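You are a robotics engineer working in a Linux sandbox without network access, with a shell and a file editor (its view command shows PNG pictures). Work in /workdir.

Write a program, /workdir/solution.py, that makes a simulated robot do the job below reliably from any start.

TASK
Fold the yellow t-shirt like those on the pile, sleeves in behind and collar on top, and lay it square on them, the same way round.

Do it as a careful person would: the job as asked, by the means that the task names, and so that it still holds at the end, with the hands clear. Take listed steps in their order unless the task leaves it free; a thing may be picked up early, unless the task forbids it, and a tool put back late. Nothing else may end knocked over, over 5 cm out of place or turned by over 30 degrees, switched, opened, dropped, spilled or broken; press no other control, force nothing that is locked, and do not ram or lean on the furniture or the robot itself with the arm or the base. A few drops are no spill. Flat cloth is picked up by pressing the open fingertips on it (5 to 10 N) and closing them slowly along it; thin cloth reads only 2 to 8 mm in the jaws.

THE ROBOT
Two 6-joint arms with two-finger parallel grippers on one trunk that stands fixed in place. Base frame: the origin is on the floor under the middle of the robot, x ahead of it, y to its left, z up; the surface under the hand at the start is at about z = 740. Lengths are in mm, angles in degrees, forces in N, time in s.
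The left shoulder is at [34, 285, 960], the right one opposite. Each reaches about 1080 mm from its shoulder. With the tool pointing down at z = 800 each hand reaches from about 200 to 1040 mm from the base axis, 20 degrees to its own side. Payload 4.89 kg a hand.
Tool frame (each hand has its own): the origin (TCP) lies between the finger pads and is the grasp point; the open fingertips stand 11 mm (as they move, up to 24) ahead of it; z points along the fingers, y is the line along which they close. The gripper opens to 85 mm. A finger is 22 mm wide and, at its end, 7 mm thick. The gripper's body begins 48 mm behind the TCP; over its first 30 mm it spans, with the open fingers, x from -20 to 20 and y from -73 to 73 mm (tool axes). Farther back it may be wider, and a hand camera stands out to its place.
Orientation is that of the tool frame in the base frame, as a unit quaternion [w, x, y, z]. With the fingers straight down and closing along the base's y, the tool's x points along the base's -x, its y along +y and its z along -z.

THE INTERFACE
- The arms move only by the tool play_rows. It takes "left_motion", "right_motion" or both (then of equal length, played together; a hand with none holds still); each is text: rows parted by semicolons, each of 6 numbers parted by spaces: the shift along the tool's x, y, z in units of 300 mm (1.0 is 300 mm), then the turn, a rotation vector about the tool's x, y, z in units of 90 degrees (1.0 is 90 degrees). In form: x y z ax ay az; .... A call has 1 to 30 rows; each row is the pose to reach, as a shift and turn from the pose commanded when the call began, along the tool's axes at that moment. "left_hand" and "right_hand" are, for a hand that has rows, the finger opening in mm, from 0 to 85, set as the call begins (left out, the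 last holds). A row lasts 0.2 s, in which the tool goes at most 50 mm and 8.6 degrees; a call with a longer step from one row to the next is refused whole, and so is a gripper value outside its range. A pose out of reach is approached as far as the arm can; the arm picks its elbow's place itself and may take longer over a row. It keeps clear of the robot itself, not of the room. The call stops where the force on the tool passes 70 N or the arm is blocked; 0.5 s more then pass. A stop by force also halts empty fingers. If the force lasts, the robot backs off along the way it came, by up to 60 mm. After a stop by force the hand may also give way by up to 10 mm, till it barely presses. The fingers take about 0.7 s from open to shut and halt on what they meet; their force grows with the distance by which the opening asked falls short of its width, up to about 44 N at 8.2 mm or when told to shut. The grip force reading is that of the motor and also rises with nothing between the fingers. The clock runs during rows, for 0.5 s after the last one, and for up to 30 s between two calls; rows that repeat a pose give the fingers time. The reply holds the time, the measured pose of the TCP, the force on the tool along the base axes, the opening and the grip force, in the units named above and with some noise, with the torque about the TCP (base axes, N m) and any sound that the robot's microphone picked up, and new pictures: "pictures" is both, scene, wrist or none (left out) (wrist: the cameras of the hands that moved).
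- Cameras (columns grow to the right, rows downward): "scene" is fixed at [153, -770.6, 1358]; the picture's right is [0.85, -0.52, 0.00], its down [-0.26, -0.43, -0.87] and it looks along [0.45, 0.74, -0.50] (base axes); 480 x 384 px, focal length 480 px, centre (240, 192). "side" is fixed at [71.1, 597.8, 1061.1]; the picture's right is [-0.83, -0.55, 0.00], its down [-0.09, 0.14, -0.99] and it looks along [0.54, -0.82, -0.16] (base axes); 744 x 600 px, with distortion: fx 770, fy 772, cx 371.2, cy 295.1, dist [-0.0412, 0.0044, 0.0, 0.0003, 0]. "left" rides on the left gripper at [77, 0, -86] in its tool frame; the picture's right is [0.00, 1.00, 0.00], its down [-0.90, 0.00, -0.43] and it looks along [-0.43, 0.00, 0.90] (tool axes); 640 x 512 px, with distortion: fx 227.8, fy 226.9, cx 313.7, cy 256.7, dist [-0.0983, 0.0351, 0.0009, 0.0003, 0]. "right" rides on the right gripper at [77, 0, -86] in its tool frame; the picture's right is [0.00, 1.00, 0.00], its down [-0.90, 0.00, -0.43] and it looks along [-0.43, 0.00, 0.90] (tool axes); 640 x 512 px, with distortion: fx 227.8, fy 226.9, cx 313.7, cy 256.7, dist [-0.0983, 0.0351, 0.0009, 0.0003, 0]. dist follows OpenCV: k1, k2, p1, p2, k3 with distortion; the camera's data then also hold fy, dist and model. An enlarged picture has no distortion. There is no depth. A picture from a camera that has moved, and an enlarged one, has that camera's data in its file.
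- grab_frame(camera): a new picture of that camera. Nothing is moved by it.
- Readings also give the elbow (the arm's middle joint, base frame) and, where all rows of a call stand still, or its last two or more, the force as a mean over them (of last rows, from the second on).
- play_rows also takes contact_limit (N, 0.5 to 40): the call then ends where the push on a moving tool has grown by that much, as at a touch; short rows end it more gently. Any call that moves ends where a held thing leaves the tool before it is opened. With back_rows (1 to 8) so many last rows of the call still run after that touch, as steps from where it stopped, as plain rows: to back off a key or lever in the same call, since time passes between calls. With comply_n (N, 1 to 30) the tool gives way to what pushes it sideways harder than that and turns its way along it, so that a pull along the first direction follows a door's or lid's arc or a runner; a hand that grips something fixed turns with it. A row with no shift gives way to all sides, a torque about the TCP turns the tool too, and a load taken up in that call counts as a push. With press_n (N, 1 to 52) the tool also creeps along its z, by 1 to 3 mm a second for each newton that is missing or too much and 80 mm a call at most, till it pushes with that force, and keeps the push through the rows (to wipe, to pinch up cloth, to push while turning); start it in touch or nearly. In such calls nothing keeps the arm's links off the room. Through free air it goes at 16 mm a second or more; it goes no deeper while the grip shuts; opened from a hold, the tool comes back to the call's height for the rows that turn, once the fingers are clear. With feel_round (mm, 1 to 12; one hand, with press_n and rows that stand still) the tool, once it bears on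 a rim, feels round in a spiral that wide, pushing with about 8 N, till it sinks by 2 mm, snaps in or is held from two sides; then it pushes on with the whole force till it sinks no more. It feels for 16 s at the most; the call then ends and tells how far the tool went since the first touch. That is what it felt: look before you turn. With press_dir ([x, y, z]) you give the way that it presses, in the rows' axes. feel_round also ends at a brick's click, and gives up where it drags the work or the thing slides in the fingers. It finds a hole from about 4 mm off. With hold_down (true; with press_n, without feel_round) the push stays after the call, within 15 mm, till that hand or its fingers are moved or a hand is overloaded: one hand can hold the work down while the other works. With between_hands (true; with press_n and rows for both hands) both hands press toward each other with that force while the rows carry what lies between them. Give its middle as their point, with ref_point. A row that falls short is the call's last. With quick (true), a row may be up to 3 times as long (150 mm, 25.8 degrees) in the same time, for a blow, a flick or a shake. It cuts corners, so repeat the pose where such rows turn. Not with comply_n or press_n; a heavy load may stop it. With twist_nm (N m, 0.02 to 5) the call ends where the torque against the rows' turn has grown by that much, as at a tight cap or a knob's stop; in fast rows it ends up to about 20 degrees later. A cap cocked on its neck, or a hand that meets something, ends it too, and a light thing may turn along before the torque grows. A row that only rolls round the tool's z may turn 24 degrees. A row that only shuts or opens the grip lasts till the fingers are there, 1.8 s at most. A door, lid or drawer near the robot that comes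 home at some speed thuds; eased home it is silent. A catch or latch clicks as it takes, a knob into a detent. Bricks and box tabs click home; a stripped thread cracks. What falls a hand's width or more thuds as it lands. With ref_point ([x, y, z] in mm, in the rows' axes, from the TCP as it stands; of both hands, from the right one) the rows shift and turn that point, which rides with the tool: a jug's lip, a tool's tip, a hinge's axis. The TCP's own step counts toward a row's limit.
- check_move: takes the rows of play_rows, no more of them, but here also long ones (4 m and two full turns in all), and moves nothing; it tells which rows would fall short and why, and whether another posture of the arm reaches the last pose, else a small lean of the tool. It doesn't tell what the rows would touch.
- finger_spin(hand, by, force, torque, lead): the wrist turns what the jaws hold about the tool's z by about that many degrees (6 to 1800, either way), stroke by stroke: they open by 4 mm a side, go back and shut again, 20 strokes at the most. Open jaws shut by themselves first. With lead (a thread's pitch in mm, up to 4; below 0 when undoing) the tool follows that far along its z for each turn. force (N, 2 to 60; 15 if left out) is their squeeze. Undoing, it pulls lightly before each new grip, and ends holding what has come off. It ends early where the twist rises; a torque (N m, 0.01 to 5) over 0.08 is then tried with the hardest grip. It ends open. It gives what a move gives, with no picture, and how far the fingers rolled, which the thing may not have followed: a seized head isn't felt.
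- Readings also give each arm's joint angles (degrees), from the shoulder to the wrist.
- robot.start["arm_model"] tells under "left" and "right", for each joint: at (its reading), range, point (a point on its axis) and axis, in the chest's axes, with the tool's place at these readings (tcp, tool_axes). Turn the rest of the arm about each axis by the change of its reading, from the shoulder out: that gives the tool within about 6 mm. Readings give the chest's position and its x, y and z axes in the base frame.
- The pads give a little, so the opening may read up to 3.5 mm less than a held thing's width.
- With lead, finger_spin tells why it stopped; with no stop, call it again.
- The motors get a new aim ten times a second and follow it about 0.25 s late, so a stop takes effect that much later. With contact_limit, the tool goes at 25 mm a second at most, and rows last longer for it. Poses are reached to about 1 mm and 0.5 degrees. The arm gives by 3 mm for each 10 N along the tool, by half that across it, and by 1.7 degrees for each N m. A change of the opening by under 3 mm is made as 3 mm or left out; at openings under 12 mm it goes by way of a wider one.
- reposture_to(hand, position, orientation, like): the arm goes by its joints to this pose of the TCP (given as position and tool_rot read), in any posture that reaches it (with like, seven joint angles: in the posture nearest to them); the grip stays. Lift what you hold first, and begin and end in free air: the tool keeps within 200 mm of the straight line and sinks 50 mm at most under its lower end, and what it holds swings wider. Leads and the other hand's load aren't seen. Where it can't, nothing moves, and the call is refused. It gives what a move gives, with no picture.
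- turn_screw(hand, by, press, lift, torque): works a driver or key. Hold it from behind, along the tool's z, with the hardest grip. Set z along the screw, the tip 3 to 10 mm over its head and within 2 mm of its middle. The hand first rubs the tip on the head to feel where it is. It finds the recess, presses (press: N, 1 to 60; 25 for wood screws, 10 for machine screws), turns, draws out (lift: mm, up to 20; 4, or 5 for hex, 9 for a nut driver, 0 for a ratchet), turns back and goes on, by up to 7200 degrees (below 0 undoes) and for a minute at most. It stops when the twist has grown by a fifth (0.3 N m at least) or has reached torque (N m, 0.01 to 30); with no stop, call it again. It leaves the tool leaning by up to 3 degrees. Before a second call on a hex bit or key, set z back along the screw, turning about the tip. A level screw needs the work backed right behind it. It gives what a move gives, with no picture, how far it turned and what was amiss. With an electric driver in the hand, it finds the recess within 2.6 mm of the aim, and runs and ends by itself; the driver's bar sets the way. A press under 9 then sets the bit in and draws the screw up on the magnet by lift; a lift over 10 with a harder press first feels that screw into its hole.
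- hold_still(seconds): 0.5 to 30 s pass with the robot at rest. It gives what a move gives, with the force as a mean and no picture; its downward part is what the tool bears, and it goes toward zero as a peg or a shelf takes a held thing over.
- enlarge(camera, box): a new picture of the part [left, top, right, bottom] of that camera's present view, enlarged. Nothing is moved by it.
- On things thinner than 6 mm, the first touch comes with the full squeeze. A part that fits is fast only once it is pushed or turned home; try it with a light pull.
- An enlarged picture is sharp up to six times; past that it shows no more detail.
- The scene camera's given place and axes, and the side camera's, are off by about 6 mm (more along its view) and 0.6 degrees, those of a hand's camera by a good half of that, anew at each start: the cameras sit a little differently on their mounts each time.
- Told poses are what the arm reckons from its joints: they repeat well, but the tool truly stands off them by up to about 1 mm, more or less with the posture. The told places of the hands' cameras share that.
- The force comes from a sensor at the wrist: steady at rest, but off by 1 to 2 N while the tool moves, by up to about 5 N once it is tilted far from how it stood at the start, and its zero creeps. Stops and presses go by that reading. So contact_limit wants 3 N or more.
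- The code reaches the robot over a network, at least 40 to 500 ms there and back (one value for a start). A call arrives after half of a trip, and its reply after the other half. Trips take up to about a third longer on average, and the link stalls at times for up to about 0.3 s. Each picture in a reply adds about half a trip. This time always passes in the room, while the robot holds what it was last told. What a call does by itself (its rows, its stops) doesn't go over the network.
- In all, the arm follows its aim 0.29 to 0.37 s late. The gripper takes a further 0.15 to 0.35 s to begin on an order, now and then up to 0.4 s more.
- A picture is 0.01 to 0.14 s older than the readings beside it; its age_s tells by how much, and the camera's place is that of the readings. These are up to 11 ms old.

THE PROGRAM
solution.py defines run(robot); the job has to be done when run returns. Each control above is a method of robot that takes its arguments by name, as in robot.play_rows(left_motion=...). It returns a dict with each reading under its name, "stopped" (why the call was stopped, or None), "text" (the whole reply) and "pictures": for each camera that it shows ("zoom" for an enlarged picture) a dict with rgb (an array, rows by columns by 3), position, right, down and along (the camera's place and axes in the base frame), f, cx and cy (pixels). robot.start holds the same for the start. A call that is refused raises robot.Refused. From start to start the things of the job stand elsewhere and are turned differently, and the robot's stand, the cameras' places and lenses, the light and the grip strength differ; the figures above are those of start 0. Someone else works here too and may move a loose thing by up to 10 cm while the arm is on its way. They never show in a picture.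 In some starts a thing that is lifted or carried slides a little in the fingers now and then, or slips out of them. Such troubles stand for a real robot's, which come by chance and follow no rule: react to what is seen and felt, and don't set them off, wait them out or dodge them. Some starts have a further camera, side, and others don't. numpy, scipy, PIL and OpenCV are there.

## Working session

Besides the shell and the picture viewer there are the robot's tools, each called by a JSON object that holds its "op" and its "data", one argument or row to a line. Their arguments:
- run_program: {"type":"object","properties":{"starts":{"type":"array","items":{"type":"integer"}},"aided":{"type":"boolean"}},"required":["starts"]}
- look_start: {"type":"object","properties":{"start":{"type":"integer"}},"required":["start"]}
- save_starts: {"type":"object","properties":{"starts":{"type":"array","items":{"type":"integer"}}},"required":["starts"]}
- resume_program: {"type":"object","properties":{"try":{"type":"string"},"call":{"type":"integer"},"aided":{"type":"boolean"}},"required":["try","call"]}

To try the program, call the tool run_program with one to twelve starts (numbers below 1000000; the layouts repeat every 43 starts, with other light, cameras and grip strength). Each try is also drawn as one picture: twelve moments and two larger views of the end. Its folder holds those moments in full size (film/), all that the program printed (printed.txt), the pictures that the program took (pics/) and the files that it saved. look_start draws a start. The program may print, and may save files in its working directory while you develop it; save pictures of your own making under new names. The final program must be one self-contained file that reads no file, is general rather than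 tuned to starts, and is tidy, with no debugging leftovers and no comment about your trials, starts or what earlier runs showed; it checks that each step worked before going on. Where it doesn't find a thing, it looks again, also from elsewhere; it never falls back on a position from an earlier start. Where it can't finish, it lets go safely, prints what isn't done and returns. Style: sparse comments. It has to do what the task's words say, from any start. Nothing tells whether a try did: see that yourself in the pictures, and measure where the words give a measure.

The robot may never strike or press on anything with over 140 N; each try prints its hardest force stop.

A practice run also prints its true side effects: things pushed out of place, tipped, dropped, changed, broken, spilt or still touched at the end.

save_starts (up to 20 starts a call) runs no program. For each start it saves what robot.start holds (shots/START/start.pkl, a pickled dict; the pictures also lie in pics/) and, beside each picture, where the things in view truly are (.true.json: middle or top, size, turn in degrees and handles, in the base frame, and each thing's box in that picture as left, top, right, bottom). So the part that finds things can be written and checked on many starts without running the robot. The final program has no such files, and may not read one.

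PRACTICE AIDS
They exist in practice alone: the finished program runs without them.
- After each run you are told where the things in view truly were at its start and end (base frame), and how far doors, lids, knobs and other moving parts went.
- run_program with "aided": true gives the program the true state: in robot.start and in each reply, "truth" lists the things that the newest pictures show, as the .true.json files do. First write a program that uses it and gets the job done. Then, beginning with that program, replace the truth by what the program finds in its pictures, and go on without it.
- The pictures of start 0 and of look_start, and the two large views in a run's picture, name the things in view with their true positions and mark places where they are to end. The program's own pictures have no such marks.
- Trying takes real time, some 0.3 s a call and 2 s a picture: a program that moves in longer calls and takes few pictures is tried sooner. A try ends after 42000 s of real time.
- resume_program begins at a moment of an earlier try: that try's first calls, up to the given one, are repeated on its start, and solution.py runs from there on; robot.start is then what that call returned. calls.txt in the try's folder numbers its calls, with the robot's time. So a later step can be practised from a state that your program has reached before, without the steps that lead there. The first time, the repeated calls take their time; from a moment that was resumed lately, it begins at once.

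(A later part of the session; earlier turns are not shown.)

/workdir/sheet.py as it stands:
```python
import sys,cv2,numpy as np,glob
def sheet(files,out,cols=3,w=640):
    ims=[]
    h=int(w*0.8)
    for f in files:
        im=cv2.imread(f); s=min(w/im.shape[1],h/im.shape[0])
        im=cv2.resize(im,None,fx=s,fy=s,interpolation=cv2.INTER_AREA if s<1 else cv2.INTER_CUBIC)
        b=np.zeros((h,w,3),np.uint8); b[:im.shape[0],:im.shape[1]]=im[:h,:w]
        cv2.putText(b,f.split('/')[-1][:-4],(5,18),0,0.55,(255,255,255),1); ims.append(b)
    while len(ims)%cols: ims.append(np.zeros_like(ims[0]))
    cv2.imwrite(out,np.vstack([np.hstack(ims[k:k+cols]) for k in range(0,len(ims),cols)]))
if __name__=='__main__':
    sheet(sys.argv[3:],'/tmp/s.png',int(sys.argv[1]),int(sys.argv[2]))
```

```bash
cd /workdir; sed -n 372,442p dev/main.py; ls runs | tail -15; ls runs/010_start10; cut -c1-230 runs/010_start10/printed.txt | tail -32
```

```text
            tip, now = self.arms.pose(hand)
            z = max(tip[2], TABLE + 130)
            paths[hand] = [(at(tip, z), now), (at((0.7 * tip[0] + 0.3 * goal[0], goal[1]), max(z, goal[2] - 100)), rotation),
                           (goal, rotation)]
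        self.arms.move(paths, **options)

    def look_from(self, place, height, apart=130, inward=0):
        self.travel({h: (at(place(32, SIDE[h] * apart), TABLE + height), down(place.yaw - SIDE[h] * inward))
                     for h in HANDS}, grip=OPEN, pictures='wrist')
        return self.views()

    def yellow_rim(self, place, height, level):
        """Looks down on the shirt, and again from over its middle if it lies elsewhere."""
        place = Frame(place.origin, np.clip(wrap(place.yaw, 180), -35, 35))
        lookouts = list(LOOKOUTS)
        for _ in range(8):
            rims = TopView(self.look_from(place, height), View.yellow, place.origin, TABLE + level).rims()
            if rims:
                u, v = place.local(rims[0])
                middle = place((u.min() + u.max()) / 2, (v.min() + v.max()) / 2)
                if abs(place.local(middle)[0]) < 25 and abs(place.local(middle)[1]) < 110:
                    return rims[0]
                place = Frame(middle, place.yaw)
            elif lookouts:
                place, height = Frame(lookouts.pop(0), 0), 400
        raise Trouble('the yellow t-shirt is not to be seen')

    def see_shirt(self, straight):
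        self.shirt = Outline(self.yellow_rim(self.shirt.middle, 400, 4), self.shirt.axes.yaw, straight)
        return self.shirt

    def see_pack(self, expected):
        rim = self.yellow_rim(expected, 280, 11)
        yaw = expected.yaw + wrap(cv2.minAreaRect(rim.astype(np.float32))[2] - expected.yaw, 90)
        self.shirt = Outline(rim, yaw)
        return self.shirt

    def find_shirt(self):
        place = Frame(LOOKOUTS[0], 0)
        for _ in range(3):
            rim = self.yellow_rim(place, 420, 3)
            place = Frame(centroid(rim), collar_heading(rim))
            if abs(place.yaw) > 60:
                raise Trouble('the t-shirt does not lie with its hem toward the robot')
            mounts = calibrate(self.views() + self.look_from(place, 190, 110, 80) + self.look_from(place, 330, 190, -40))
            if mounts:
                self.mounts = mounts
                break
        self.flat = self.shirt = Outline(self.yellow_rim(place, 400, 3), place.yaw, 0.5)

    def pile_rim(self, view, near, z, radius):
        """The nearest patch of another colour that has the size and shape of a folded t-shirt."""
        rims = [rim for rim in TopView([view], View.other_colours, near, z, radius).rims(0.1 * area(self.flat.rim))
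                if 0.8 * area(cv2.convexHull(rim.astype(np.float32))) < area(rim) < 0.5 * area(self.flat.rim)]
        return min(rims, key=lambda rim: np.linalg.norm(centroid(rim) - near), default=None)

    def look_down(self, place, z):
        """One hand's view from straight over a place, with the other hand out of the way."""
        hand = 'left' if place.origin[1] > 0 else 'right'
        aside = (550, place.origin[1] - SIDE[hand] * 400)
        self.travel({hand: (at(place(50, 0), z), down(place.yaw)), OTHER[hand]: (at(aside, z), down(0))},
                    grip=OPEN, pictures='wrist')
        return self.views([hand])[0]

    def find_pile(self):
        known = [self.pile.middle.origin] if self.pile else []
        for lookout in (None,) + LOOKOUTS:
            if lookout:
                self.look_from(Frame(lookout, 0), 400)
            rims = [self.pile_rim(view, self.flat.middle.origin, TABLE + 30, 750) for view in self.views()]
            places = sorted((centroid(rim) for rim in rims if rim is not None),
009_start4
009_start5
009_start7
010_start0
010_start10
010_start11
010_start15
010_start16
010_start22
010_start23
010_start26
010_start28
010_start4
010_start5
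010_start7
calls.txt
d01_seen.jpg
d02_seen.jpg
d03_seen.jpg
d04_seen.jpg
d05_seen.jpg
d06_seen.jpg
d07_carry_left.jpg
d08_carry_right.jpg
d09_carry_left.jpg
d10_carry_right.jpg
d11_carry_left.jpg
d12_carry_right.jpg
film
film.png
pics
printed.txt
solution.py
  turn_round/slide t=110.0  | l p=[550, 173, 1000] F=[0, 0, 0] o=85.1 g=0.1 tilt=0 | r p=[567, -192, 734] F=[1, -1, 5] o=85.8 g=1.9 tilt=0
  turn_round/slide t=112.8  | l p=[550, 173, 1000] F=[0, 0, 0] o=85.1 g=0.1 tilt=0 | r p=[526, -176, 735] F=[1, 0, 5] o=85.1 g=1.2 tilt=0
  slide/shift t=114.1  | l p=[550, 173, 1000] F=[0, 0, 0] o=85.1 g=0.1 tilt=0 | r p=[526, -177, 812] F=[0, -1, 0] o=85.1 g=0.1 tilt=0
  look_from/travel t=118.1  | l p=[511, -44, 1020] F=[0, 0, 0] o=85.1 g=0.0 tilt=0 | r p=[600, -288, 1021] F=[0, 0, 0] o=85.1 g=0.1 tilt=0
SEEN origin [ 630.2 -132. ] yaw 203.4 endyaw 2.4 L 225.3 W 183.6 endW 173.3 over 4.7 neck [225, 1] real 1246
   TRUE SEEN corners [[205, -91], [206, 92], [4, 86], [14, -90]] own [[204, -22], [207, 26], [128, -45], [121, 36]] [744, 744, 756, 753] neck [213, 1] top 776.0 0.27
  stack/pinch t=122.7  | l p=[596, -79, 761] F=[0, -1, 0] o=48.1 g=0.1 tilt=31 | r p=[650, -190, 756] F=[0, 0, 1] o=48.1 g=0.1 tilt=15
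  stack/pinch t=124.7  | l p=[597, -86, 749] F=[-2, 1, 2] o=48.1 g=0.2 tilt=31 | r p=[648, -190, 746] F=[0, 1, 5] o=48.5 g=0.2 tilt=15
  stack/pinch t=126.8  | l p=[597, -88, 750] F=[-1, 0, 8] o=7.0 g=29.7 tilt=31 | r p=[647, -191, 749] F=[-2, -1, 9] o=7.8 g=29.4 tilt=15
  new/carry t=130.4  | l p=[461, -142, 1002] F=[1, -4, -1] o=6.3 g=29.9 tilt=27 | r p=[517, -258, 1002] F=[-1, 2, -1] o=6.7 g=29.5 tilt=4
  new/carry t=134.6  | l p=[614, -505, 1005] F=[2, -5, -1] o=6.3 g=29.8 tilt=55 | r p=[659, -628, 1007] F=[-2, 4, 0] o=6.7 g=28.9 tilt=3
  new/carry t=138.8  | l p=[411, -577, 799] F=[2, -3, 3] o=6.3 g=30.0 tilt=42 | r p=[452, -702, 798] F=[0, 4, 2] o=6.7 g=29.5 tilt=3
  stack/release t=141.2  | l p=[410, -577, 799] F=[0, -2, 0] o=25.5 g=0.1 tilt=42 | r p=[453, -702, 798] F=[0, -1, 0] o=24.8 g=0.1 tilt=3
  release/shift t=142.5  | l p=[386, -585, 808] F=[0, -1, -1] o=25.5 g=0.1 tilt=43 | r p=[428, -712, 810] F=[0, 0, -1] o=24.8 g=0.0 tilt=3
  look_down/travel t=143.3 stopped in row 1 (left hand): the arm was blocked (arm near the other arm); the commanded pose is now the measured one | l p=[386, -585, 808] F=[0, -1, 0] o=30.0 g=0.1 tilt=43 | r p=[428, -712, 810] F=[0
FAILED ~~~~~~~~~~~^^^^^^^^^^^^^^^^^^^^^^^^^^^^^^^^^^^^^^^^^^^^^^^^^^^^^^^^^^^^^^^^^^^^^^^^^^^^^^^^^^^^^^
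                grip=OPEN, pictures='wrist')
                ^^^^^^^^^^^^^^^^^^^^^^^^^^^^
  File "solution.py", line 376, in travel
    self.arms.move(paths, **options)
    ~~~~~~~~~~~~~~^^^^^^^^^^^^^^^^^^
  File "solution.py", line 313, in move
    self.play(rows, None if first else grip, pictures=pictures if first + 30 >= count else 'none', **options)
    ~~~~~~~~~^^^^^^^^^^^^^^^^^^^^^^^^^^^^^^^^^^^^^^^^^^^^^^^^^^^^^^^^^^^^^^^^^^^^^^^^^^^^^^^^^^^^^^^^^^^^^^^^
  File "solution.py", line 703, in play
    try: _play(self, rows, grip, **o)
         ~~~~~^^^^^^^^^^^^^^^^^^^^^^^
  File "solution.py", line 302, in play
    raise Stopped(self.reply['stopped'])
<run_path>.Stopped: stopped in row 1 (left hand): the arm was blocked (arm near the other arm); the commanded pose is now the measured one

                                                                                                                                                                                                                                      
```

```bash
cd /workdir; cat runs/010_start11/calls.txt | cut -c1-160; cut -c1-250 runs/010_start11/printed.txt; cat shots/11/*scene*.true.json shots/11/pics/*scene*.true.json 2>/dev/null | head -c 3000
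```

```text
1 2.8 s play_rows
2 4.7 s play_rows
3 9.3 s play_rows
4 14.0 s play_rows
5 16.9 s play_rows
6 19.3 s play_rows
7 21.7 s play_rows
8 25.4 s play_rows
9 27.6 s play_rows
10 33.8 s play_rows
11 37.9 s play_rows
12 39.4 s play_rows
13 41.5 s play_rows
14 44.8 s play_rows
15 49.0 s play_rows
16 51.1 s play_rows
17 54.4 s play_rows
18 58.5 s play_rows
19 60.0 s play_rows
20 62.0 s play_rows
21 65.5 s play_rows
22 70.2 s play_rows
23 72.3 s play_rows
24 74.4 s play_rows
25 79.1 s play_rows
26 80.8 s play_rows
27 82.9 s play_rows
28 88.3 s play_rows
29 91.0 s play_rows
30 96.9 s play_rows
31 98.5 s play_rows
32 100.2 s play_rows
33 103.3 s play_rows
34 106.4 s play_rows
35 107.7 s play_rows
36 111.6 s play_rows
37 116.3 s play_rows
38 118.4 s play_rows
39 120.7 s play_rows
40 124.4 s play_rows
41 124.6 s grab_frame
42 124.9 s grab_frame
43 129.6 s play_rows
44 129.8 s grab_frame
45 130.1 s grab_frame
46 133.9 s play_rows
47 134.1 s grab_frame
48 134.4 s grab_frame
49 136.7 s play_rows
50 138.6 s play_rows
51 143.1 s play_rows
52 147.6 s play_rows
53 147.8 s enlarge
54 152.2 s play_rows
55 153.9 s play_rows
56 155.6 s play_rows
57 156.7 s play_rows
58 157.8 s play_rows
59 159.1 s play_rows
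60 160.7 s play_rows
VARIANT 11 (8, 0, 15)
  look_from/travel t=2.8  | l p=[632, 130, 1160] F=[-1, 0, 0] o=85.1 g=0.1 tilt=0 | r p=[632, -130, 1160] F=[0, 0, 0] o=85.1 g=0.1 tilt=0
  look_from/travel t=4.7  | l p=[559, 56, 1160] F=[-1, -1, 0] o=85.1 g=0.0 tilt=0 | r p=[559, -203, 1160] F=[0, 0, 1] o=85.1 g=0.0 tilt=0
  look_from/travel t=9.3  | l p=[568, 49, 930] F=[-1, 0, 0] o=85.1 g=0.1 tilt=0 | r p=[526, -167, 930] F=[0, 0, 0] o=85.1 g=0.1 tilt=0
  look_from/travel t=14.0  | l p=[583, 128, 1070] F=[0, 0, -1] o=85.1 g=0.0 tilt=0 | r p=[511, -246, 1070] F=[0, 0, 0] o=85.1 g=0.0 tilt=0
  look_from/travel t=16.9  | l p=[572, 69, 1140] F=[-1, 0, 0] o=85.1 g=0.2 tilt=0 | r p=[522, -186, 1140] F=[0, 0, 0] o=85.1 g=0.1 tilt=0
MOUNTS {'left': [-0.96, 2.66, -7.22, 0.06, 0.13, -0.26], 'right': [5.17, -3.78, -5.0, -0.03, 0.15, 0.43]}
SEEN origin [295.3  -3.4] yaw -11.6 endyaw 0.1 L 444.7 W 330.0 endW 328.0 over 90.9 neck [445, 1] real 14
   TRUE SEEN corners [[-1, -165], [342, -251], [346, 253], [-1, 168]] own [[-1, -165], [-1, 168], [346, 253], [342, -251]] [742, 742, 743, 741] neck [433, 0] top 749.0 1.0
  look_down/travel t=19.3  | l p=[550, 94, 1080] F=[0, 0, 0] o=85.1 g=0.0 tilt=0 | r p=[568, -305, 1080] F=[0, 0, 1] o=85.1 g=0.2 tilt=0
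  look_down/travel t=21.7  | l p=[550, -104, 1020] F=[-1, -1, 0] o=85.1 g=0.1 tilt=0 | r p=[568, -504, 1020] F=[0, 0, 1] o=85.1 g=0.1 tilt=0
PILE [ 523.4 -504.1] yaw -17.2 L 216.0 W 175.4 top 783.2 ERR [-1, 1] 0.8
  fold_side/pinch t=25.4  | l p=[292, -165, 745] F=[-1, 0, 0] o=33.6 g=0.1 tilt=0 | r p=[571, -308, 745] F=[0, 0, 1] o=33.9 g=0.0 tilt=0
  fold_side/pinch t=27.6  | l p=[292, -165, 741] F=[0, -1, 7] o=33.6 g=1.0 tilt=0 | r p=[571, -308, 741] F=[-2, 0, 8] o=34.4 g=0.6 tilt=0
  fold_side/pinch t=33.8  | l p=[292, -165, 742] F=[0, -1, 7] o=3.1 g=43.2 tilt=0 | r p=[572, -307, 742] F=[0, 1, 7] o=2.8 g=15.3 tilt=0
  fold_side/fold_over t=37.9  | l p=[313, -59, 750] F=[-1, 0, 2] o=3.1 g=42.6 tilt=0 | r p=[628, -53, 748] F=[0, 1, 1] o=2.8 g=15.4 tilt=0
  fold_over/release t=39.4  | l p=[312, -59, 750] F=[-1, 0, 1] o=25.2 g=0.1 tilt=0 | r p=[628, -53, 748] F=[0, 0, 1] o=24.4 g=0.0 tilt=0
  release/shift t=41.5  | l p=[321, -15, 799] F=[0, -1, 0] o=25.2 g=0.1 tilt=0 | r p=[636, -9, 797] F=[0, 0, 0] o=24.9 g=0.0 tilt=0
  look_from/travel t=44.8  | l p=[569, 72, 1142] F=[-2, 0, -1] o=85.1 g=0.0 tilt=0 | r p=[519, -184, 1140] F=[0, 0, 0] o=85.1 g=0.1 tilt=0
SEEN origin [298.1  21.2] yaw -11.6 endyaw 0.2 L 442.7 W 248.2 endW 246.3 over 90.3 neck [443, -39] real 373
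   TRUE SEEN corners [[0, -124], [423, -130], [346, 211], [-1, 126]] own [[6, -56], [-1, 126], [346, 211], [344, 9]] [757, 742, 742, 754] neck [431, -42] top 760.0 0.78
  fold_side/pinch t=49.0  | l p=[668, 152, 746] F=[-1, -1, 0] o=33.9 g=0.1 tilt=0 | r p=[350, 134, 746] F=[0, 0, 0] o=34.4 g=0.0 tilt=0
  fold_side/pinch t=51.1  | l p=[669, 152, 741] F=[-3, 0, 8] o=33.9 g=0.9 tilt=0 | r p=[349, 134, 741] F=[-1, -1, 9] o=34.7 g=1.5 tilt=0
  fold_side/pinch t=54.4  | l p=[668, 151, 742] F=[-1, -2, 7] o=2.0 g=42.5 tilt=0 | r p=[350, 134, 742] F=[-1, -1, 8] o=2.0 g=43.0 tilt=0
  fold_side/fold_over t=58.5  | l p=[619, -102, 753] F=[-1, 0, 1] o=2.0 g=42.5 tilt=0 | r p=[327, 25, 749] F=[0, 1, 2] o=2.0 g=43.0 tilt=0
  fold_over/release t=60.0  | l p=[619, -102, 753] F=[-1, -1, 0] o=24.9 g=0.1 tilt=0 | r p=[327, 25, 749] F=[0, 0, 1] o=25.2 g=0.1 tilt=0
  release/shift t=62.0  | l p=[611, -146, 802] F=[-1, -1, 0] o=24.9 g=0.0 tilt=0 | r p=[319, -20, 798] F=[0, 0, 0] o=25.2 g=0.0 tilt=0
  look_from/travel t=65.5  | l p=[572, 99, 1140] F=[-1, 0, 0] o=85.1 g=0.0 tilt=0 | r p=[521, -157, 1140] F=[0, 0, 0] o=84.8 g=0.0 tilt=0
SEEN origin [294.1   2.7] yaw -12.9 endyaw -0.5 L 439.3 W 172.1 endW 173.1 over 5.7 neck [439, 1] real 621
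   TRUE SEEN corners [[-2, -85], [420, -89], [421, 91], [-1, 88]] own [[5, -19], [6, 23], [340, -39], [339, 49]] [757, 759, 753, 753] neck [428, 0] top 761.0 0.52
  fold_hem/pinch t=70.2  | l p=[318, 66, 750] F=[-1, 0, 1] o=31.9 g=0.0 tilt=9 | r p=[288, -66, 749] F=[0, 0, 1] o=32.5 g=0.2 tilt=9
  fold_hem/pinch t=72.3  | l p=[318, 65, 743] F=[-3, 1, 11] o=32.5 g=1.2 tilt=8 | r p=[289, -65, 743] F=[-1, 0, 9] o=32.5 g=0.8 tilt=9
  fold_hem/pinch t=74.4  | l p=[319, 65, 743] F=[-1, 0, 7] o=2.8 g=43.1 tilt=9 | r p=[290, -65, 743] F=[0, 0, 7] o=3.6 g=43.2 tilt=9
  fold_hem/fold_over t=79.1  | l p=[674, -8, 759] F=[-1, -2, 0] o=2.8 g=42.8 tilt=25 | r p=[642, -150, 758] F=[0, 2, 2] o=3.1 g=42.4 tilt=25
  fold_over/release t=80.8  | l p=[674, -8, 759] F=[-1, -1, 0] o=24.9 g=0.0 tilt=25 | r p=[642, -150, 757] F=[-1, 1, 1] o=25.2 g=0.2 tilt=25
  release/shift t=82.9  | l p=[718, -18, 809] F=[-1, -1, -1] o=24.9 g=0.1 tilt=23 | r p=[686, -160, 807] F=[-1, 1, 0] o=25.2 g=0.0 tilt=25
  look_from/travel t=88.3  | l p=[568, 72, 1140] F=[0, -1, 0] o=85.1 g=0.1 tilt=0 | r p=[513, -179, 1140] F=[0, 0, 0] o=85.1 g=0.1 tilt=0
  look_from/travel t=91.0  | l p=[662, 51, 1140] F=[-1, 0, -1] o=85.1 g=0.1 tilt=0 | r p=[605, -203, 1141] F=[0, 0, 0] o=85.1 g=0.1 tilt=0
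SEEN origin [498.  -45.5] yaw -12.1 endyaw 1.7 L 218.5 W 178.7 endW 170.2 over 4.2 neck [219, -2] real 906
   TRUE SEEN corners [[5, -84], [198, -93], [201, 89], [-3, 83]] own [[207, -29], [207, 32], [118, -42], [121, 48]] [747, 745, 751, 752] neck [207, -3] top 776.0 0.26
  slide/travel t=96.9  | l p=[550, 311, 999] F=[0, 0, 0] o=85.1 g=0.1 tilt=0 | r p=[605, -68, 830] F=[0, 0, 1] o=85.1 g=0.2 tilt=0
  turn_round/slide t=98.5  | l p=[550, 311, 999] F=[0, 0, 0] o=85.1 g=0.1 tilt=0 | r p=[606, -68, 742] F=[0, 0, 1] o=85.1 g=0.1 tilt=0
  turn_round/slide t=100.2  | l p=[550, 311, 999] F=[0, 0, 0] o=85.1 g=0.0 tilt=0 | r p=[606, -68, 738] F=[0, 0, 1] o=85.1 g=0.7 tilt=0
  turn_round/slide t=103.3  | l p=[550, 311, 999] F=[0, 0, 0] o=85.1 g=0.0 tilt=0 | r p=[559, -58, 734] F=[0, 0, 5] o=85.7 g=1.1 tilt=0
  turn_round/slide t=106.4  | l p=[550, 311, 999] F=[0, 0, 0] o=85.1 g=0.0 tilt=0 | r p=[514, -48, 734] F=[1, -1, 5] o=85.1 g=0.8 tilt=0
  slide/shift t=107.7  | l p=[550, 311, 999] F=[0, 0, 0] o=85.1 g=0.1 tilt=0 | r p=[513, -48, 812] F=[0, 0, 0] o=85.1 g=0.1 tilt=0
  look_from/travel t=111.6  | l p=[583, 67, 1021] F=[-1, 0, 0] o=85.1 g=0.0 tilt=0 | r p=[506, -182, 1020] F=[0, 0, 0] o=85.1 g=0.1 tilt=0
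SEEN origin [618.6 -90. ] yaw 158.6 endyaw 0.8 L 221.6 W 179.6 endW 171.4 over 2.9 neck [222, -1] real 1161
   TRUE SEEN corners [[203, 88], [0, 79], [7, -87], [200, -94]] own [[209, -28], [209, 30], [121, -43], [123, 48]] [746, 745, 751, 752] neck [209, -4] top 775.0 0.27
  stack/pinch t=116.3  | l p=[635, -31, 759] F=[-1, -1, -1] o=48.4 g=0.1 tilt=21 | r p=[591, -146, 757] F=[0, 0, 0] o=48.4 g=0.0 tilt=15
  stack/pinch t=118.4  | l p=[631, -33, 747] F=[1, 1, 5] o=48.4 g=0.8 tilt=20 | r p=[589, -144, 745] F=[-1, 0, 5] o=48.4 g=0.1 tilt=15
  stack/pinch t=120.7  | l p=[630, -33, 750] F=[-3, 0, 9] o=6.4 g=42.0 tilt=20 | r p=[589, -144, 748] F=[-1, 2, 8] o=5.9 g=43.6 tilt=15
  new/carry t=124.4  | l p=[497, 25, 1000] F=[-2, -4, -1] o=6.4 g=42.5 tilt=15 | r p=[451, -95, 1002] F=[1, 3, -1] o=5.6 g=42.6 tilt=3
  new/carry t=129.6  | l p=[648, -476, 1006] F=[-3, -4, -1] o=5.9 g=42.9 tilt=51 | r p=[608, -599, 1004] F=[1, 6, 0] o=5.6 g=42.8 tilt=4
  new/carry t=133.9  | l p=[460, -418, 800] F=[-2, -5, 2] o=5.9 g=42.9 tilt=15 | r p=[420, -542, 800] F=[2, 4, 1] o=5.6 g=42.5 tilt=3
  stack/release t=136.7  | l p=[461, -417, 801] F=[-1, 0, 0] o=24.9 g=0.1 tilt=15 | r p=[420, -542, 800] F=[0, 0, 0] o=24.4 g=0.1 tilt=3
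  release/shift t=138.6  | l p=[427, -406, 848] F=[-2, 0, -1] o=24.9 g=0.2 tilt=15 | r p=[387, -532, 849] F=[0, 0, 0] o=24.4 g=0.1 tilt=3
  look_down/travel t=143.1  | l p=[550, -104, 1034] F=[-1, 0, -2] o=85.1 g=0.0 tilt=0 | r p=[572, -519, 1033] F=[-1, 0, 0] o=85.1 g=0.0 tilt=0
OFFSET [-4, 1] 1.1
END origin [ 411.4 -470.8] yaw -16.1 endyaw -0.5 L 226.5 W 185.3 endW 166.4 over 6.8 neck [226, -3] real 1717
   TRUE END corners [[-110, -84], [94, -92], [89, 98], [-112, 80]] own [[83, 56], [81, -45], [22, 37], [30, -45]] [787, 787, 792, 796] neck [99, 8] top 814.0 0.28
  oblique/travel t=147.6  | l p=[564, -164, 851] F=[-2, -1, 0] o=85.1 g=0.0 tilt=50 | r p=[572, -519, 1030] F=[0, 0, 0] o=85.1 g=0.1 tilt=0
SLIDE by [12, 10] 5.0
  slide/travel t=152.2  | l p=[550, -123, 1043] F=[0, -1, 0] o=85.1 g=0.1 tilt=0 | r p=[521, -502, 874] F=[0, 0, 1] o=85.1 g=0.0 tilt=0
  slide t=153.9  | l p=[550, -123, 1043] F=[0, -1, 0] o=85.1 g=0.1 tilt=0 | r p=[520, -502, 785] F=[0, 0, 1] o=85.1 g=0.3 tilt=0
  slide t=155.6  | l p=[550, -123, 1043] F=[0, -1, 0] o=85.1 g=0.0 tilt=0 | r p=[520, -502, 784] F=[0, 0, 1] o=85.1 g=0.1 tilt=0
  slide t=156.7  | l p=[550, -123, 1043] F=[0, -1, 0] o=85.1 g=0.0 tilt=0 | r p=[527, -499, 783] F=[-1, 0, 1] o=85.1 g=0.1 tilt=0
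  slide t=157.8  | l p=[550, -123, 1043] F=[0, -1, 0] o=85.1 g=0.0 tilt=0 | r p=[534, -496, 783] F=[-1, 0, 1] o=85.1 g=0.1 tilt=0
  slide/shift t=159.1  | l p=[550, -123, 1043] F=[0, -1, 0] o=85.1 g=0.1 tilt=0 | r p=[533, -497, 862] F=[0, 0, 0] o=85.1 g=0.1 tilt=0
  look_down/travel t=160.7  | l p=[550, -104, 1034] F=[-1, -1, 1] o=85.1 g=0.1 tilt=0 | r p=[572, -519, 1034] F=[0, 0, 0] o=85.1 g=0.1 tilt=0
OFFSET [-1, 4] 1.4
END origin [ 414.2 -469. ] yaw -15.8 endyaw 1.1 L 227.1 W 182.9 endW 159.6 over 8.7 neck [227, -3] real 1812
   TRUE END corners [[-101, -90], [96, -88], [89, 102], [-111, 80]] own [[83, 58], [82, -45], [22, 38], [37, -42]] [787, 786, 793, 796] neck [102, 13] top 815.0 0.28
                                                                                                                                                                                                                                                          
{"time_s": 0.0, "things": [{"name": "yellow t-shirt", "centre": [522.0, -49.0, 742.0], "corners": [[261.0, -165.0, 742.0], [580.0, -318.0, 741.0], [685.0, 175.0, 743.0], [328.0, 161.0, 742.0]], "top_z": 749.0, "own_corners": [[261.0, -165.0, 742.0], [328.0, 161.0, 742.0], [685.0, 175.0, 743.0], [580.0, -318.0, 741.0]], "lies_open": 1.0, "neck": [720.0, -90.0, 742.0], "box": [141, 209, 347, 376]}, {"name": "folded blue t-shirt", "centre": [524.0, -505.0, 771.0], "size": [189.0, 229.0, 21.0], "yaw": -108.0, "tilt": 0, "foot_top_z": [761.0, 782.0], "box": [281, 144, 371, 206]}, {"name": "folded grey t-shirt", "centre": [534.0, -505.0, 750.0], "size": [189.0, 229.0, 21.0], "yaw": -110.0, "tilt": 0, "foot_top_z": [738.0, 762.0], "box": [278, 167, 367, 211]}]}
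```

```bash
cd /workdir; sed -n 350,373p dev/main.py; ls runs/010_start11; python3 sheet.py 4 480 runs/010_start11/d13_end.jpg runs/010_start11/d14_obl.jpg runs/010_start7/d13_end.jpg runs/010_start7/d14_obl.jpg runs/010_start16/d13_end.jpg runs/010_start16/d14_obl.jpg runs/010_start26/d13_end.jpg runs/010_start26/d14_obl.jpg runs/010_start11/d09_carry_left.jpg runs/010_start11/d10_carry_right.jpg runs/010_start11/d07_carry_left.jpg runs/010_start11/d08_carry_right.jpg
```

```text
# ---------------------------------------------------------------- the job

class Job:
    LEAN = {'left': 15.0, 'right': 4.0}
    PITCH = 0.0

    def __init__(self, robot):
        self.arms = Arms(robot)
        self.mounts = {h: np.zeros(6) for h in HANDS}
        self.flat = self.shirt = self.pile = self.pile_top = None

    # looking

    def views(self, hands=HANDS):
        return [View(h, self.arms.reply).remount(self.mounts[h]) for h in hands]

    def travel(self, goals, **options):
        """Up from the work, sideways, then to the goals, so that the hands pass each other clear."""
        paths = {}
        for hand, (goal, rotation) in goals.items():
            tip, now = self.arms.pose(hand)
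            z = max(tip[2], TABLE + 130)
calls.txt
d01_seen.jpg
d02_seen.jpg
d03_seen.jpg
d04_seen.jpg
d05_seen.jpg
d06_carry_left.jpg
d07_carry_right.jpg
d08_carry_left.jpg
d09_carry_right.jpg
d10_carry_left.jpg
d11_carry_right.jpg
d12_end.jpg
d13_obl.jpg
d14_end.jpg
film
film.png
pics
printed.txt
solution.py[ WARN:0@0.007] global loadsave.cpp:275 findDecoder imread_('runs/010_start11/d13_end.jpg'): can't open/read file: check file path/integrity
Traceback (most recent call last):
  File "/workdir/sheet.py", line 13, in <module>
    sheet(sys.argv[3:],'/tmp/s.png',int(sys.argv[1]),int(sys.argv[2]))
    ~~~~~^^^^^^^^^^^^^^^^^^^^^^^^^^^^^^^^^^^^^^^^^^^^^^^^^^^^^^^^^^^^^
  File "/workdir/sheet.py", line 6, in sheet
    im=cv2.imread(f); s=min(w/im.shape[1],h/im.shape[0])
                              ^^^^^^^^
AttributeError: 'NoneType' object has no attribute 'shape'
```

View /tmp/s.png

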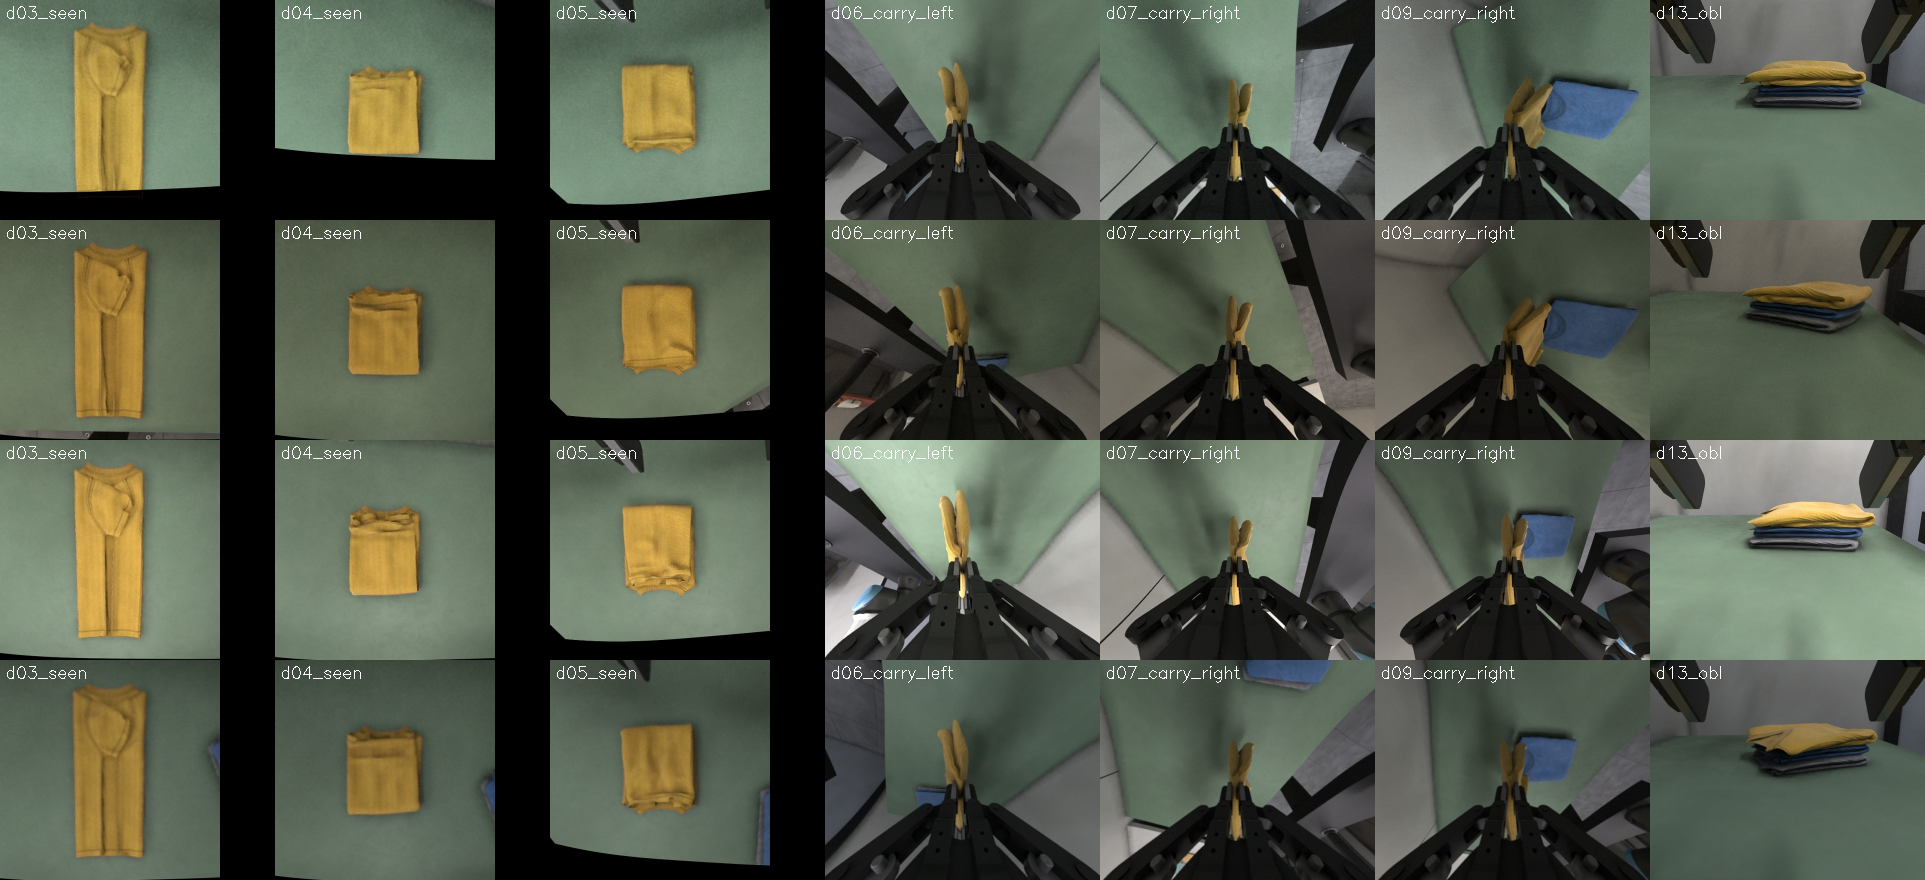

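View /workdir/runs/010_start11/film.png

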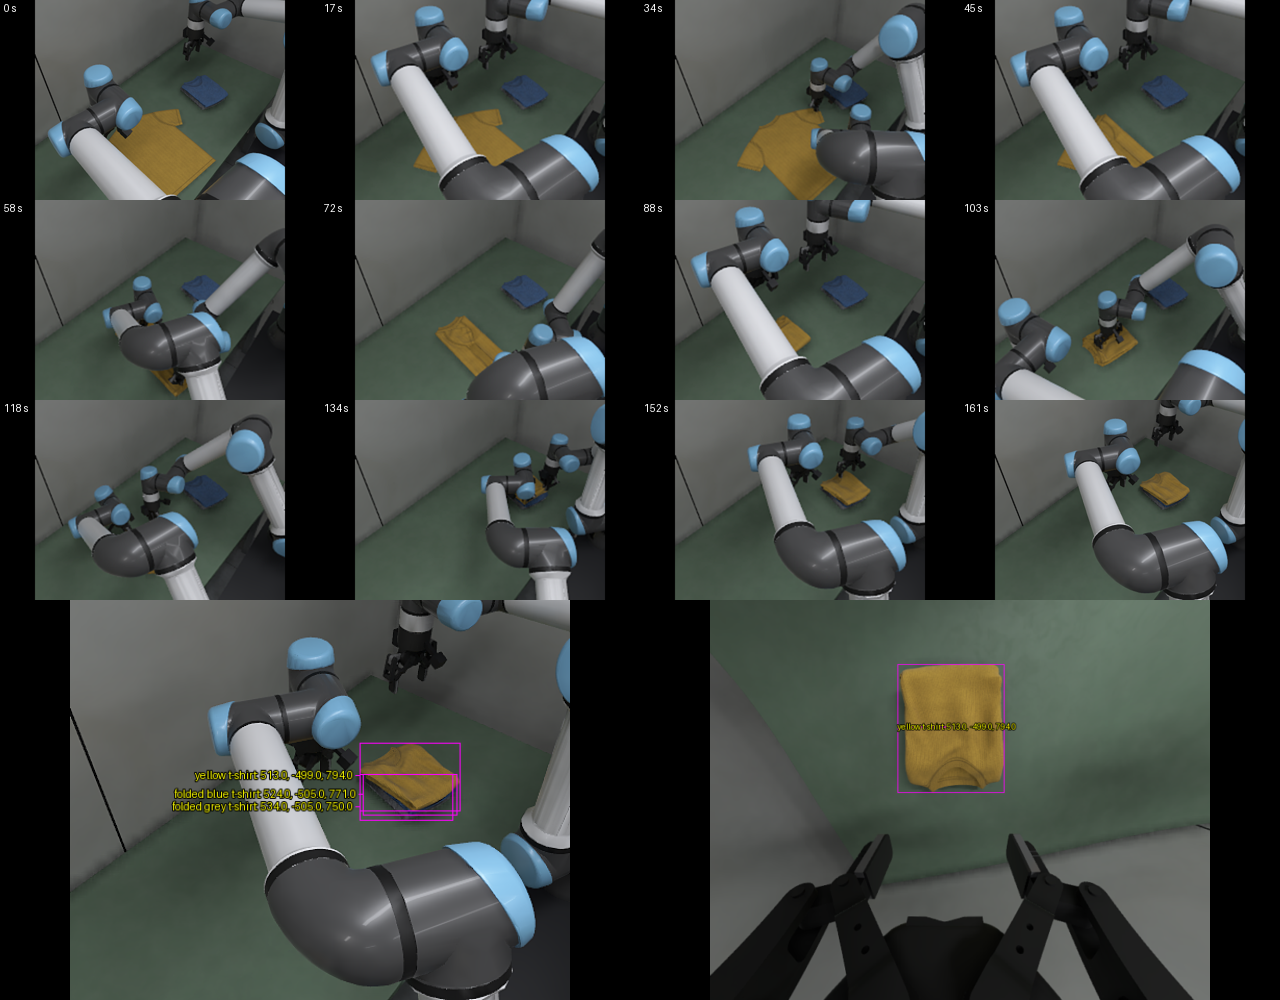

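```bash
cd /workdir; F=""; for k in 0 4 5 7 11 15 16 22 23 26 28; do F="$F runs/010_start$k/d12_end.jpg"; done; python3 sheet.py 4 480 $F; for k in 0 4 5 7 11 15 16 22 23 26 28; do echo == $k; grep -E "VARIANT|^PILE" runs/010_start$k/printed.txt; grep -E "^SEEN" runs/010_start$k/printed.txt | tail -3 | cut -c1-140;  grep -E "^END|TRUE END|OFFSET" runs/010_start$k/printed.txt | head -3| cut -c1-200; done
```

```text
== 0
VARIANT 0 (12, 25, 15)
PILE [ 361.6 -545.2] yaw -30.9 L 217.1 W 176.5 top 782.4 ERR [-2, 0] 1.1
SEEN origin [ 259.5 -112.6] yaw -3.8 endyaw 0.0 L 441.0 W 174.2 endW 165.4 over 7.8 neck [441, 0] real 616
SEEN origin [ 460.6 -130.4] yaw -3.3 endyaw -0.6 L 225.7 W 178.3 endW 172.3 over 4.3 neck [226, -3] real 863
SEEN origin [ 577.3 -190.9] yaw 144.4 endyaw -1.4 L 227.2 W 181.1 endW 173.6 over 4.7 neck [227, 0] real 1071
OFFSET [-2, -2] -1.9
END origin [ 259.3 -481.7] yaw -32.9 endyaw -1.1 L 237.1 W 193.6 endW 168.7 over 9.9 neck [237, 1] real 1558
   TRUE END corners [[-120, -78], [90, -106], [92, 102], [-111, 85]] own [[85, 65], [78, -49], [41, 28], [42, -46]] [790, 786, 787, 796] neck [104, 3] top 815.0 0.3
== 4
VARIANT 4 (12, 0, 25)
PILE [ 404.1 -565.9] yaw -6.1 L 215.8 W 175.3 top 782.1 ERR [0, 0] 0.9
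SEEN origin [313.  -70.1] yaw 6.7 endyaw 0.9 L 439.1 W 167.2 endW 157.5 over 7.6 neck [439, 2] real 772
SEEN origin [515.5 -44.7] yaw 5.0 endyaw 2.4 L 225.7 W 172.0 endW 164.0 over 3.4 neck [226, -2] real 1036
SEEN origin [650.7 -61.6] yaw 168.3 endyaw 0.7 L 223.7 W 172.6 endW 165.5 over 3.4 neck [224, 0] real 1289
OFFSET [-8, 3] -0.8
END origin [ 283.2 -548.3] yaw -6.9 endyaw 1.7 L 228.2 W 178.4 endW 162.7 over 4.7 neck [228, 0] real 1833
   TRUE END corners [[-115, -80], [91, -88], [91, 95], [-122, 82]] own [[66, 35], [61, -38], [17, 59], [29, -42]] [788, 794, 798, 800] neck [96, 4] top 812.0 0.27
== 5
VARIANT 5 (12, 0, 15)
PILE [ 557.7 -441.1] yaw 18.1 L 215.1 W 176.0 top 781.9 ERR [-1, 0] 1.1
SEEN origin [473.2 -46.4] yaw 26.6 endyaw 1.2 L 440.7 W 173.1 endW 173.1 over 6.7 neck [441, -1] real 653
SEEN origin [663.7  48. ] yaw 28.4 endyaw -0.8 L 216.7 W 176.6 endW 169.9 over 3.4 neck [217, -1] real 920
SEEN origin [785.5  82.3] yaw 194.4 endyaw -2.0 L 217.2 W 178.5 endW 170.8 over 3.1 neck [217, 1] real 1184
OFFSET [2, 0] -0.6
END origin [ 452.2 -474.4] yaw 17.5 endyaw 0.4 L 224.8 W 185.8 endW 169.0 over 7.7 neck [225, 3] real 1670
   TRUE END corners [[-108, 83], [-110, -80], [97, -96], [99, 95]] own [[87, 57], [79, -44], [39, 43], [38, -50]] [791, 794, 791, 801] neck [107, 4] top 815.0 0.28
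== 7
VARIANT 7 (4, 0, 15)
PILE [ 680.  -444.9] yaw 23.9 L 216.8 W 177.2 top 779.2 ERR [0, 0] 0.9
SEEN origin [438.9 -90.5] yaw 3.2 endyaw 1.5 L 436.5 W 172.4 endW 164.2 over 6.2 neck [436, 4] real 666
SEEN origin [645.7 -84.1] yaw 2.7 endyaw 2.4 L 219.6 W 178.4 endW 168.3 over 3.9 neck [220, 4] real 926
SEEN origin [760.4 -19.3] yaw 206.9 endyaw 3.5 L 221.1 W 180.2 endW 171.1 over 4.6 neck [221, 2] real 1141
OFFSET [0, 8] 1.1
END origin [ 572.1 -486.8] yaw 25.0 endyaw 1.0 L 231.2 W 187.1 endW 176.3 over 3.9 neck [231, -4] real 1619
   TRUE END corners [[-111, 87], [-107, -85], [108, -78], [91, 106]] own [[79, 43], [86, -41], [37, 47], [34, -31]] [792, 787, 800, 798] neck [103, 19] top 814.0 0.29
== 11
VARIANT 11 (8, 0, 15)
PILE [ 523.4 -504.1] yaw -17.2 L 216.0 W 175.4 top 783.2 ERR [-1, 1] 0.8
SEEN origin [294.1   2.7] yaw -12.9 endyaw -0.5 L 439.3 W 172.1 endW 173.1 over 5.7 neck [439, 1] real 621
SEEN origin [498.  -45.5] yaw -12.1 endyaw 1.7 L 218.5 W 178.7 endW 170.2 over 4.2 neck [219, -2] real 906
SEEN origin [618.6 -90. ] yaw 158.6 endyaw 0.8 L 221.6 W 179.6 endW 171.4 over 2.9 neck [222, -1] real 1161
OFFSET [-4, 1] 1.1
END origin [ 411.4 -470.8] yaw -16.1 endyaw -0.5 L 226.5 W 185.3 endW 166.4 over 6.8 neck [226, -3] real 1717
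   TRUE END corners [[-110, -84], [94, -92], [89, 98], [-112, 80]] own [[83, 56], [81, -45], [22, 37], [30, -45]] [787, 787, 792, 796] neck [99, 8] top 814.0 0.28
== 15
VARIANT 15 (4, 25, 8)
PILE [ 540.6 -355.9] yaw -12.7 L 216.6 W 175.9 top 782.0 ERR [0, 0] 0.3
SEEN origin [464.8 128.4] yaw -4.6 endyaw -0.6 L 439.8 W 170.8 endW 166.2 over 4.2 neck [440, 1] real 669
SEEN origin [675.2 110.8] yaw -3.8 endyaw 1.0 L 217.7 W 176.8 endW 166.9 over 3.1 neck [218, -1] real 945
SEEN origin [795.2  77.3] yaw 160.6 endyaw -0.7 L 220.6 W 179.4 endW 169.5 over 2.7 neck [221, -1] real 1209
OFFSET [6, -6] -3.8
END origin [ 438.1 -330.9] yaw -16.5 endyaw 1.1 L 223.6 W 185.4 endW 162.3 over 12.3 neck [224, -2] real 1769
   TRUE END corners [[-105, -77], [98, -109], [113, 80], [-97, 84]] own [[97, 54], [95, -48], [43, 23], [44, -48]] [788, 786, 793, 800] neck [111, -9] top 814.0 0.29
== 16
VARIANT 16 (8, 0, 15)
PILE [ 363.9 -428.1] yaw 2.0 L 215.1 W 176.0 top 781.8 ERR [-1, 1] 1.0
SEEN origin [331.1 -52.6] yaw -3.5 endyaw -1.0 L 438.2 W 174.5 endW 168.1 over 5.0 neck [438, -5] real 741
SEEN origin [534.8 -64.3] yaw -2.9 endyaw 0.6 L 224.4 W 177.5 endW 169.1 over 4.9 neck [224, -6] real 1012
SEEN origin [667.5 -52.6] yaw 187.1 endyaw 1.0 L 223.7 W 181.0 endW 174.1 over 2.7 neck [224, -8] real 1267
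OFFSET [-9, 6] 3.7
END origin [ 239.9 -433.6] yaw 5.8 endyaw -2.9 L 230.3 W 188.8 endW 171.2 over 7.5 neck [230, 6] real 1781
   TRUE END corners [[-127, 84], [-119, -89], [88, -89], [80, 112]] own [[61, 54], [62, -26], [26, 40], [33, -35]] [788, 790, 798, 795] neck [94, 21] top 813.0 0.3
== 22
VARIANT 22 (8, 25, 15)
PILE [ 615.1 -327.1] yaw -2.0 L 215.6 W 176.2 top 781.3 ERR [-1, 0] 1.0
SEEN origin [403.7 134.6] yaw 19.9 endyaw -0.2 L 441.0 W 170.0 endW 162.4 over 8.3 neck [441, 1] real 497
SEEN origin [608.  197.2] yaw 24.3 endyaw 1.1 L 221.4 W 175.5 endW 168.4 over 6.0 neck [221, -3] real 772
SEEN origin [728.8 202.1] yaw 172.3 endyaw -0.0 L 223.1 W 178.3 endW 170.8 over 6.2 neck [223, 0] real 975
OFFSET [12, 2] 0.8
END origin [ 512.2 -323.2] yaw -1.2 endyaw 1.2 L 229.4 W 190.3 endW 171.3 over 7.2 neck [229, 9] real 1446
   TRUE END corners [[-99, -79], [114, -92], [109, 107], [-99, 86]] own [[97, 54], [93, -44], [53, 43], [63, -35]] [786, 786, 791, 798] neck [119, 8] top 816.0 0.29
== 23
VARIANT 23 (8, 0, 6)
PILE [ 456.1 -340.1] yaw 24.4 L 218.0 W 177.5 top 782.4 ERR [0, -1] 1.4
SEEN origin [323.7   4.3] yaw 9.2 endyaw 0.2 L 439.2 W 168.2 endW 167.5 over 4.0 neck [439, 1] real 646
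SEEN origin [531.8  40.7] yaw 9.3 endyaw 2.5 L 218.8 W 171.3 endW 166.6 over 3.6 neck [219, 0] real 908
SEEN origin [643.8  95.5] yaw 208.2 endyaw 2.9 L 219.8 W 174.9 endW 169.2 over 3.6 neck [220, 0] real 1145
OFFSET [-6, 5] 3.5
END origin [ 347.8 -391.1] yaw 27.9 endyaw -2.7 L 228.3 W 179.0 endW 165.4 over 6.7 neck [228, 3] real 1626
   TRUE END corners [[-119, 78], [-107, -86], [96, -78], [86, 101]] own [[73, 50], [84, -35], [10, 60], [29, -43]] [788, 794, 791, 797] neck [98, 12] top 812.0 0.27
== 26
VARIANT 26 (8, 25, 15)
PILE [ 647.5 -447.9] yaw -25.4 L 216.4 W 176.4 top 781.1 ERR [-1, 1] 0.6
SEEN origin [352.1 -44.9] yaw 3.0 endyaw 0.3 L 441.5 W 171.4 endW 163.2 over 7.3 neck [441, 3] real 659
SEEN origin [561.1 -32. ] yaw 3.4 endyaw 0.0 L 215.5 W 177.6 endW 168.0 over 3.4 neck [216, -1] real 898
SEEN origin [674.6 -87.5] yaw 149.9 endyaw 0.1 L 218.3 W 180.1 endW 169.8 over 3.5 neck [218, 0] real 1115
OFFSET [-6, -1] -1.9
END origin [ 544.7 -395.9] yaw -27.3 endyaw 0.1 L 217.8 W 188.6 endW 167.9 over 6.2 neck [218, 1] real 1573
   TRUE END corners [[-116, -78], [87, -97], [93, 89], [-109, 84]] own [[61, 37], [58, -34], [30, 41], [38, -43]] [783, 783, 798, 810] neck [82, -1] top 818.0 0.27
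== 28
VARIANT 28 (12, 25, 15)
PILE [ 411.2 -458.7] yaw -0.2 L 214.3 W 176.1 top 783.6 ERR [0, 1] 0.8
SEEN origin [401.7 -77.7] yaw 16.8 endyaw -0.9 L 437.6 W 174.8 endW 173.9 over 9.4 neck [438, 0] real 595
SEEN origin [596.5 -12.2] yaw 16.5 endyaw -0.1 L 226.4 W 180.8 endW 173.4 over 2.9 neck [226, -1] real 877
SEEN origin [737.5 -12.9] yaw 175.8 endyaw -0.5 L 226.9 W 180.8 endW 174.1 over 3.8 neck [227, -1] real 1105
OFFSET [-2, -3] -1.4
END origin [ 292.6 -459.1] yaw -1.5 endyaw -0.1 L 232.9 W 187.7 endW 171.4 over 7.2 neck [233, 4] real 1617
   TRUE END corners [[-112, 87], [-116, -78], [94, -103], [97, 96]] own [[72, 53], [71, -45], [32, 37], [45, -44]] [786, 786, 791, 799] neck [108, -4] top 815.0 0.3
```

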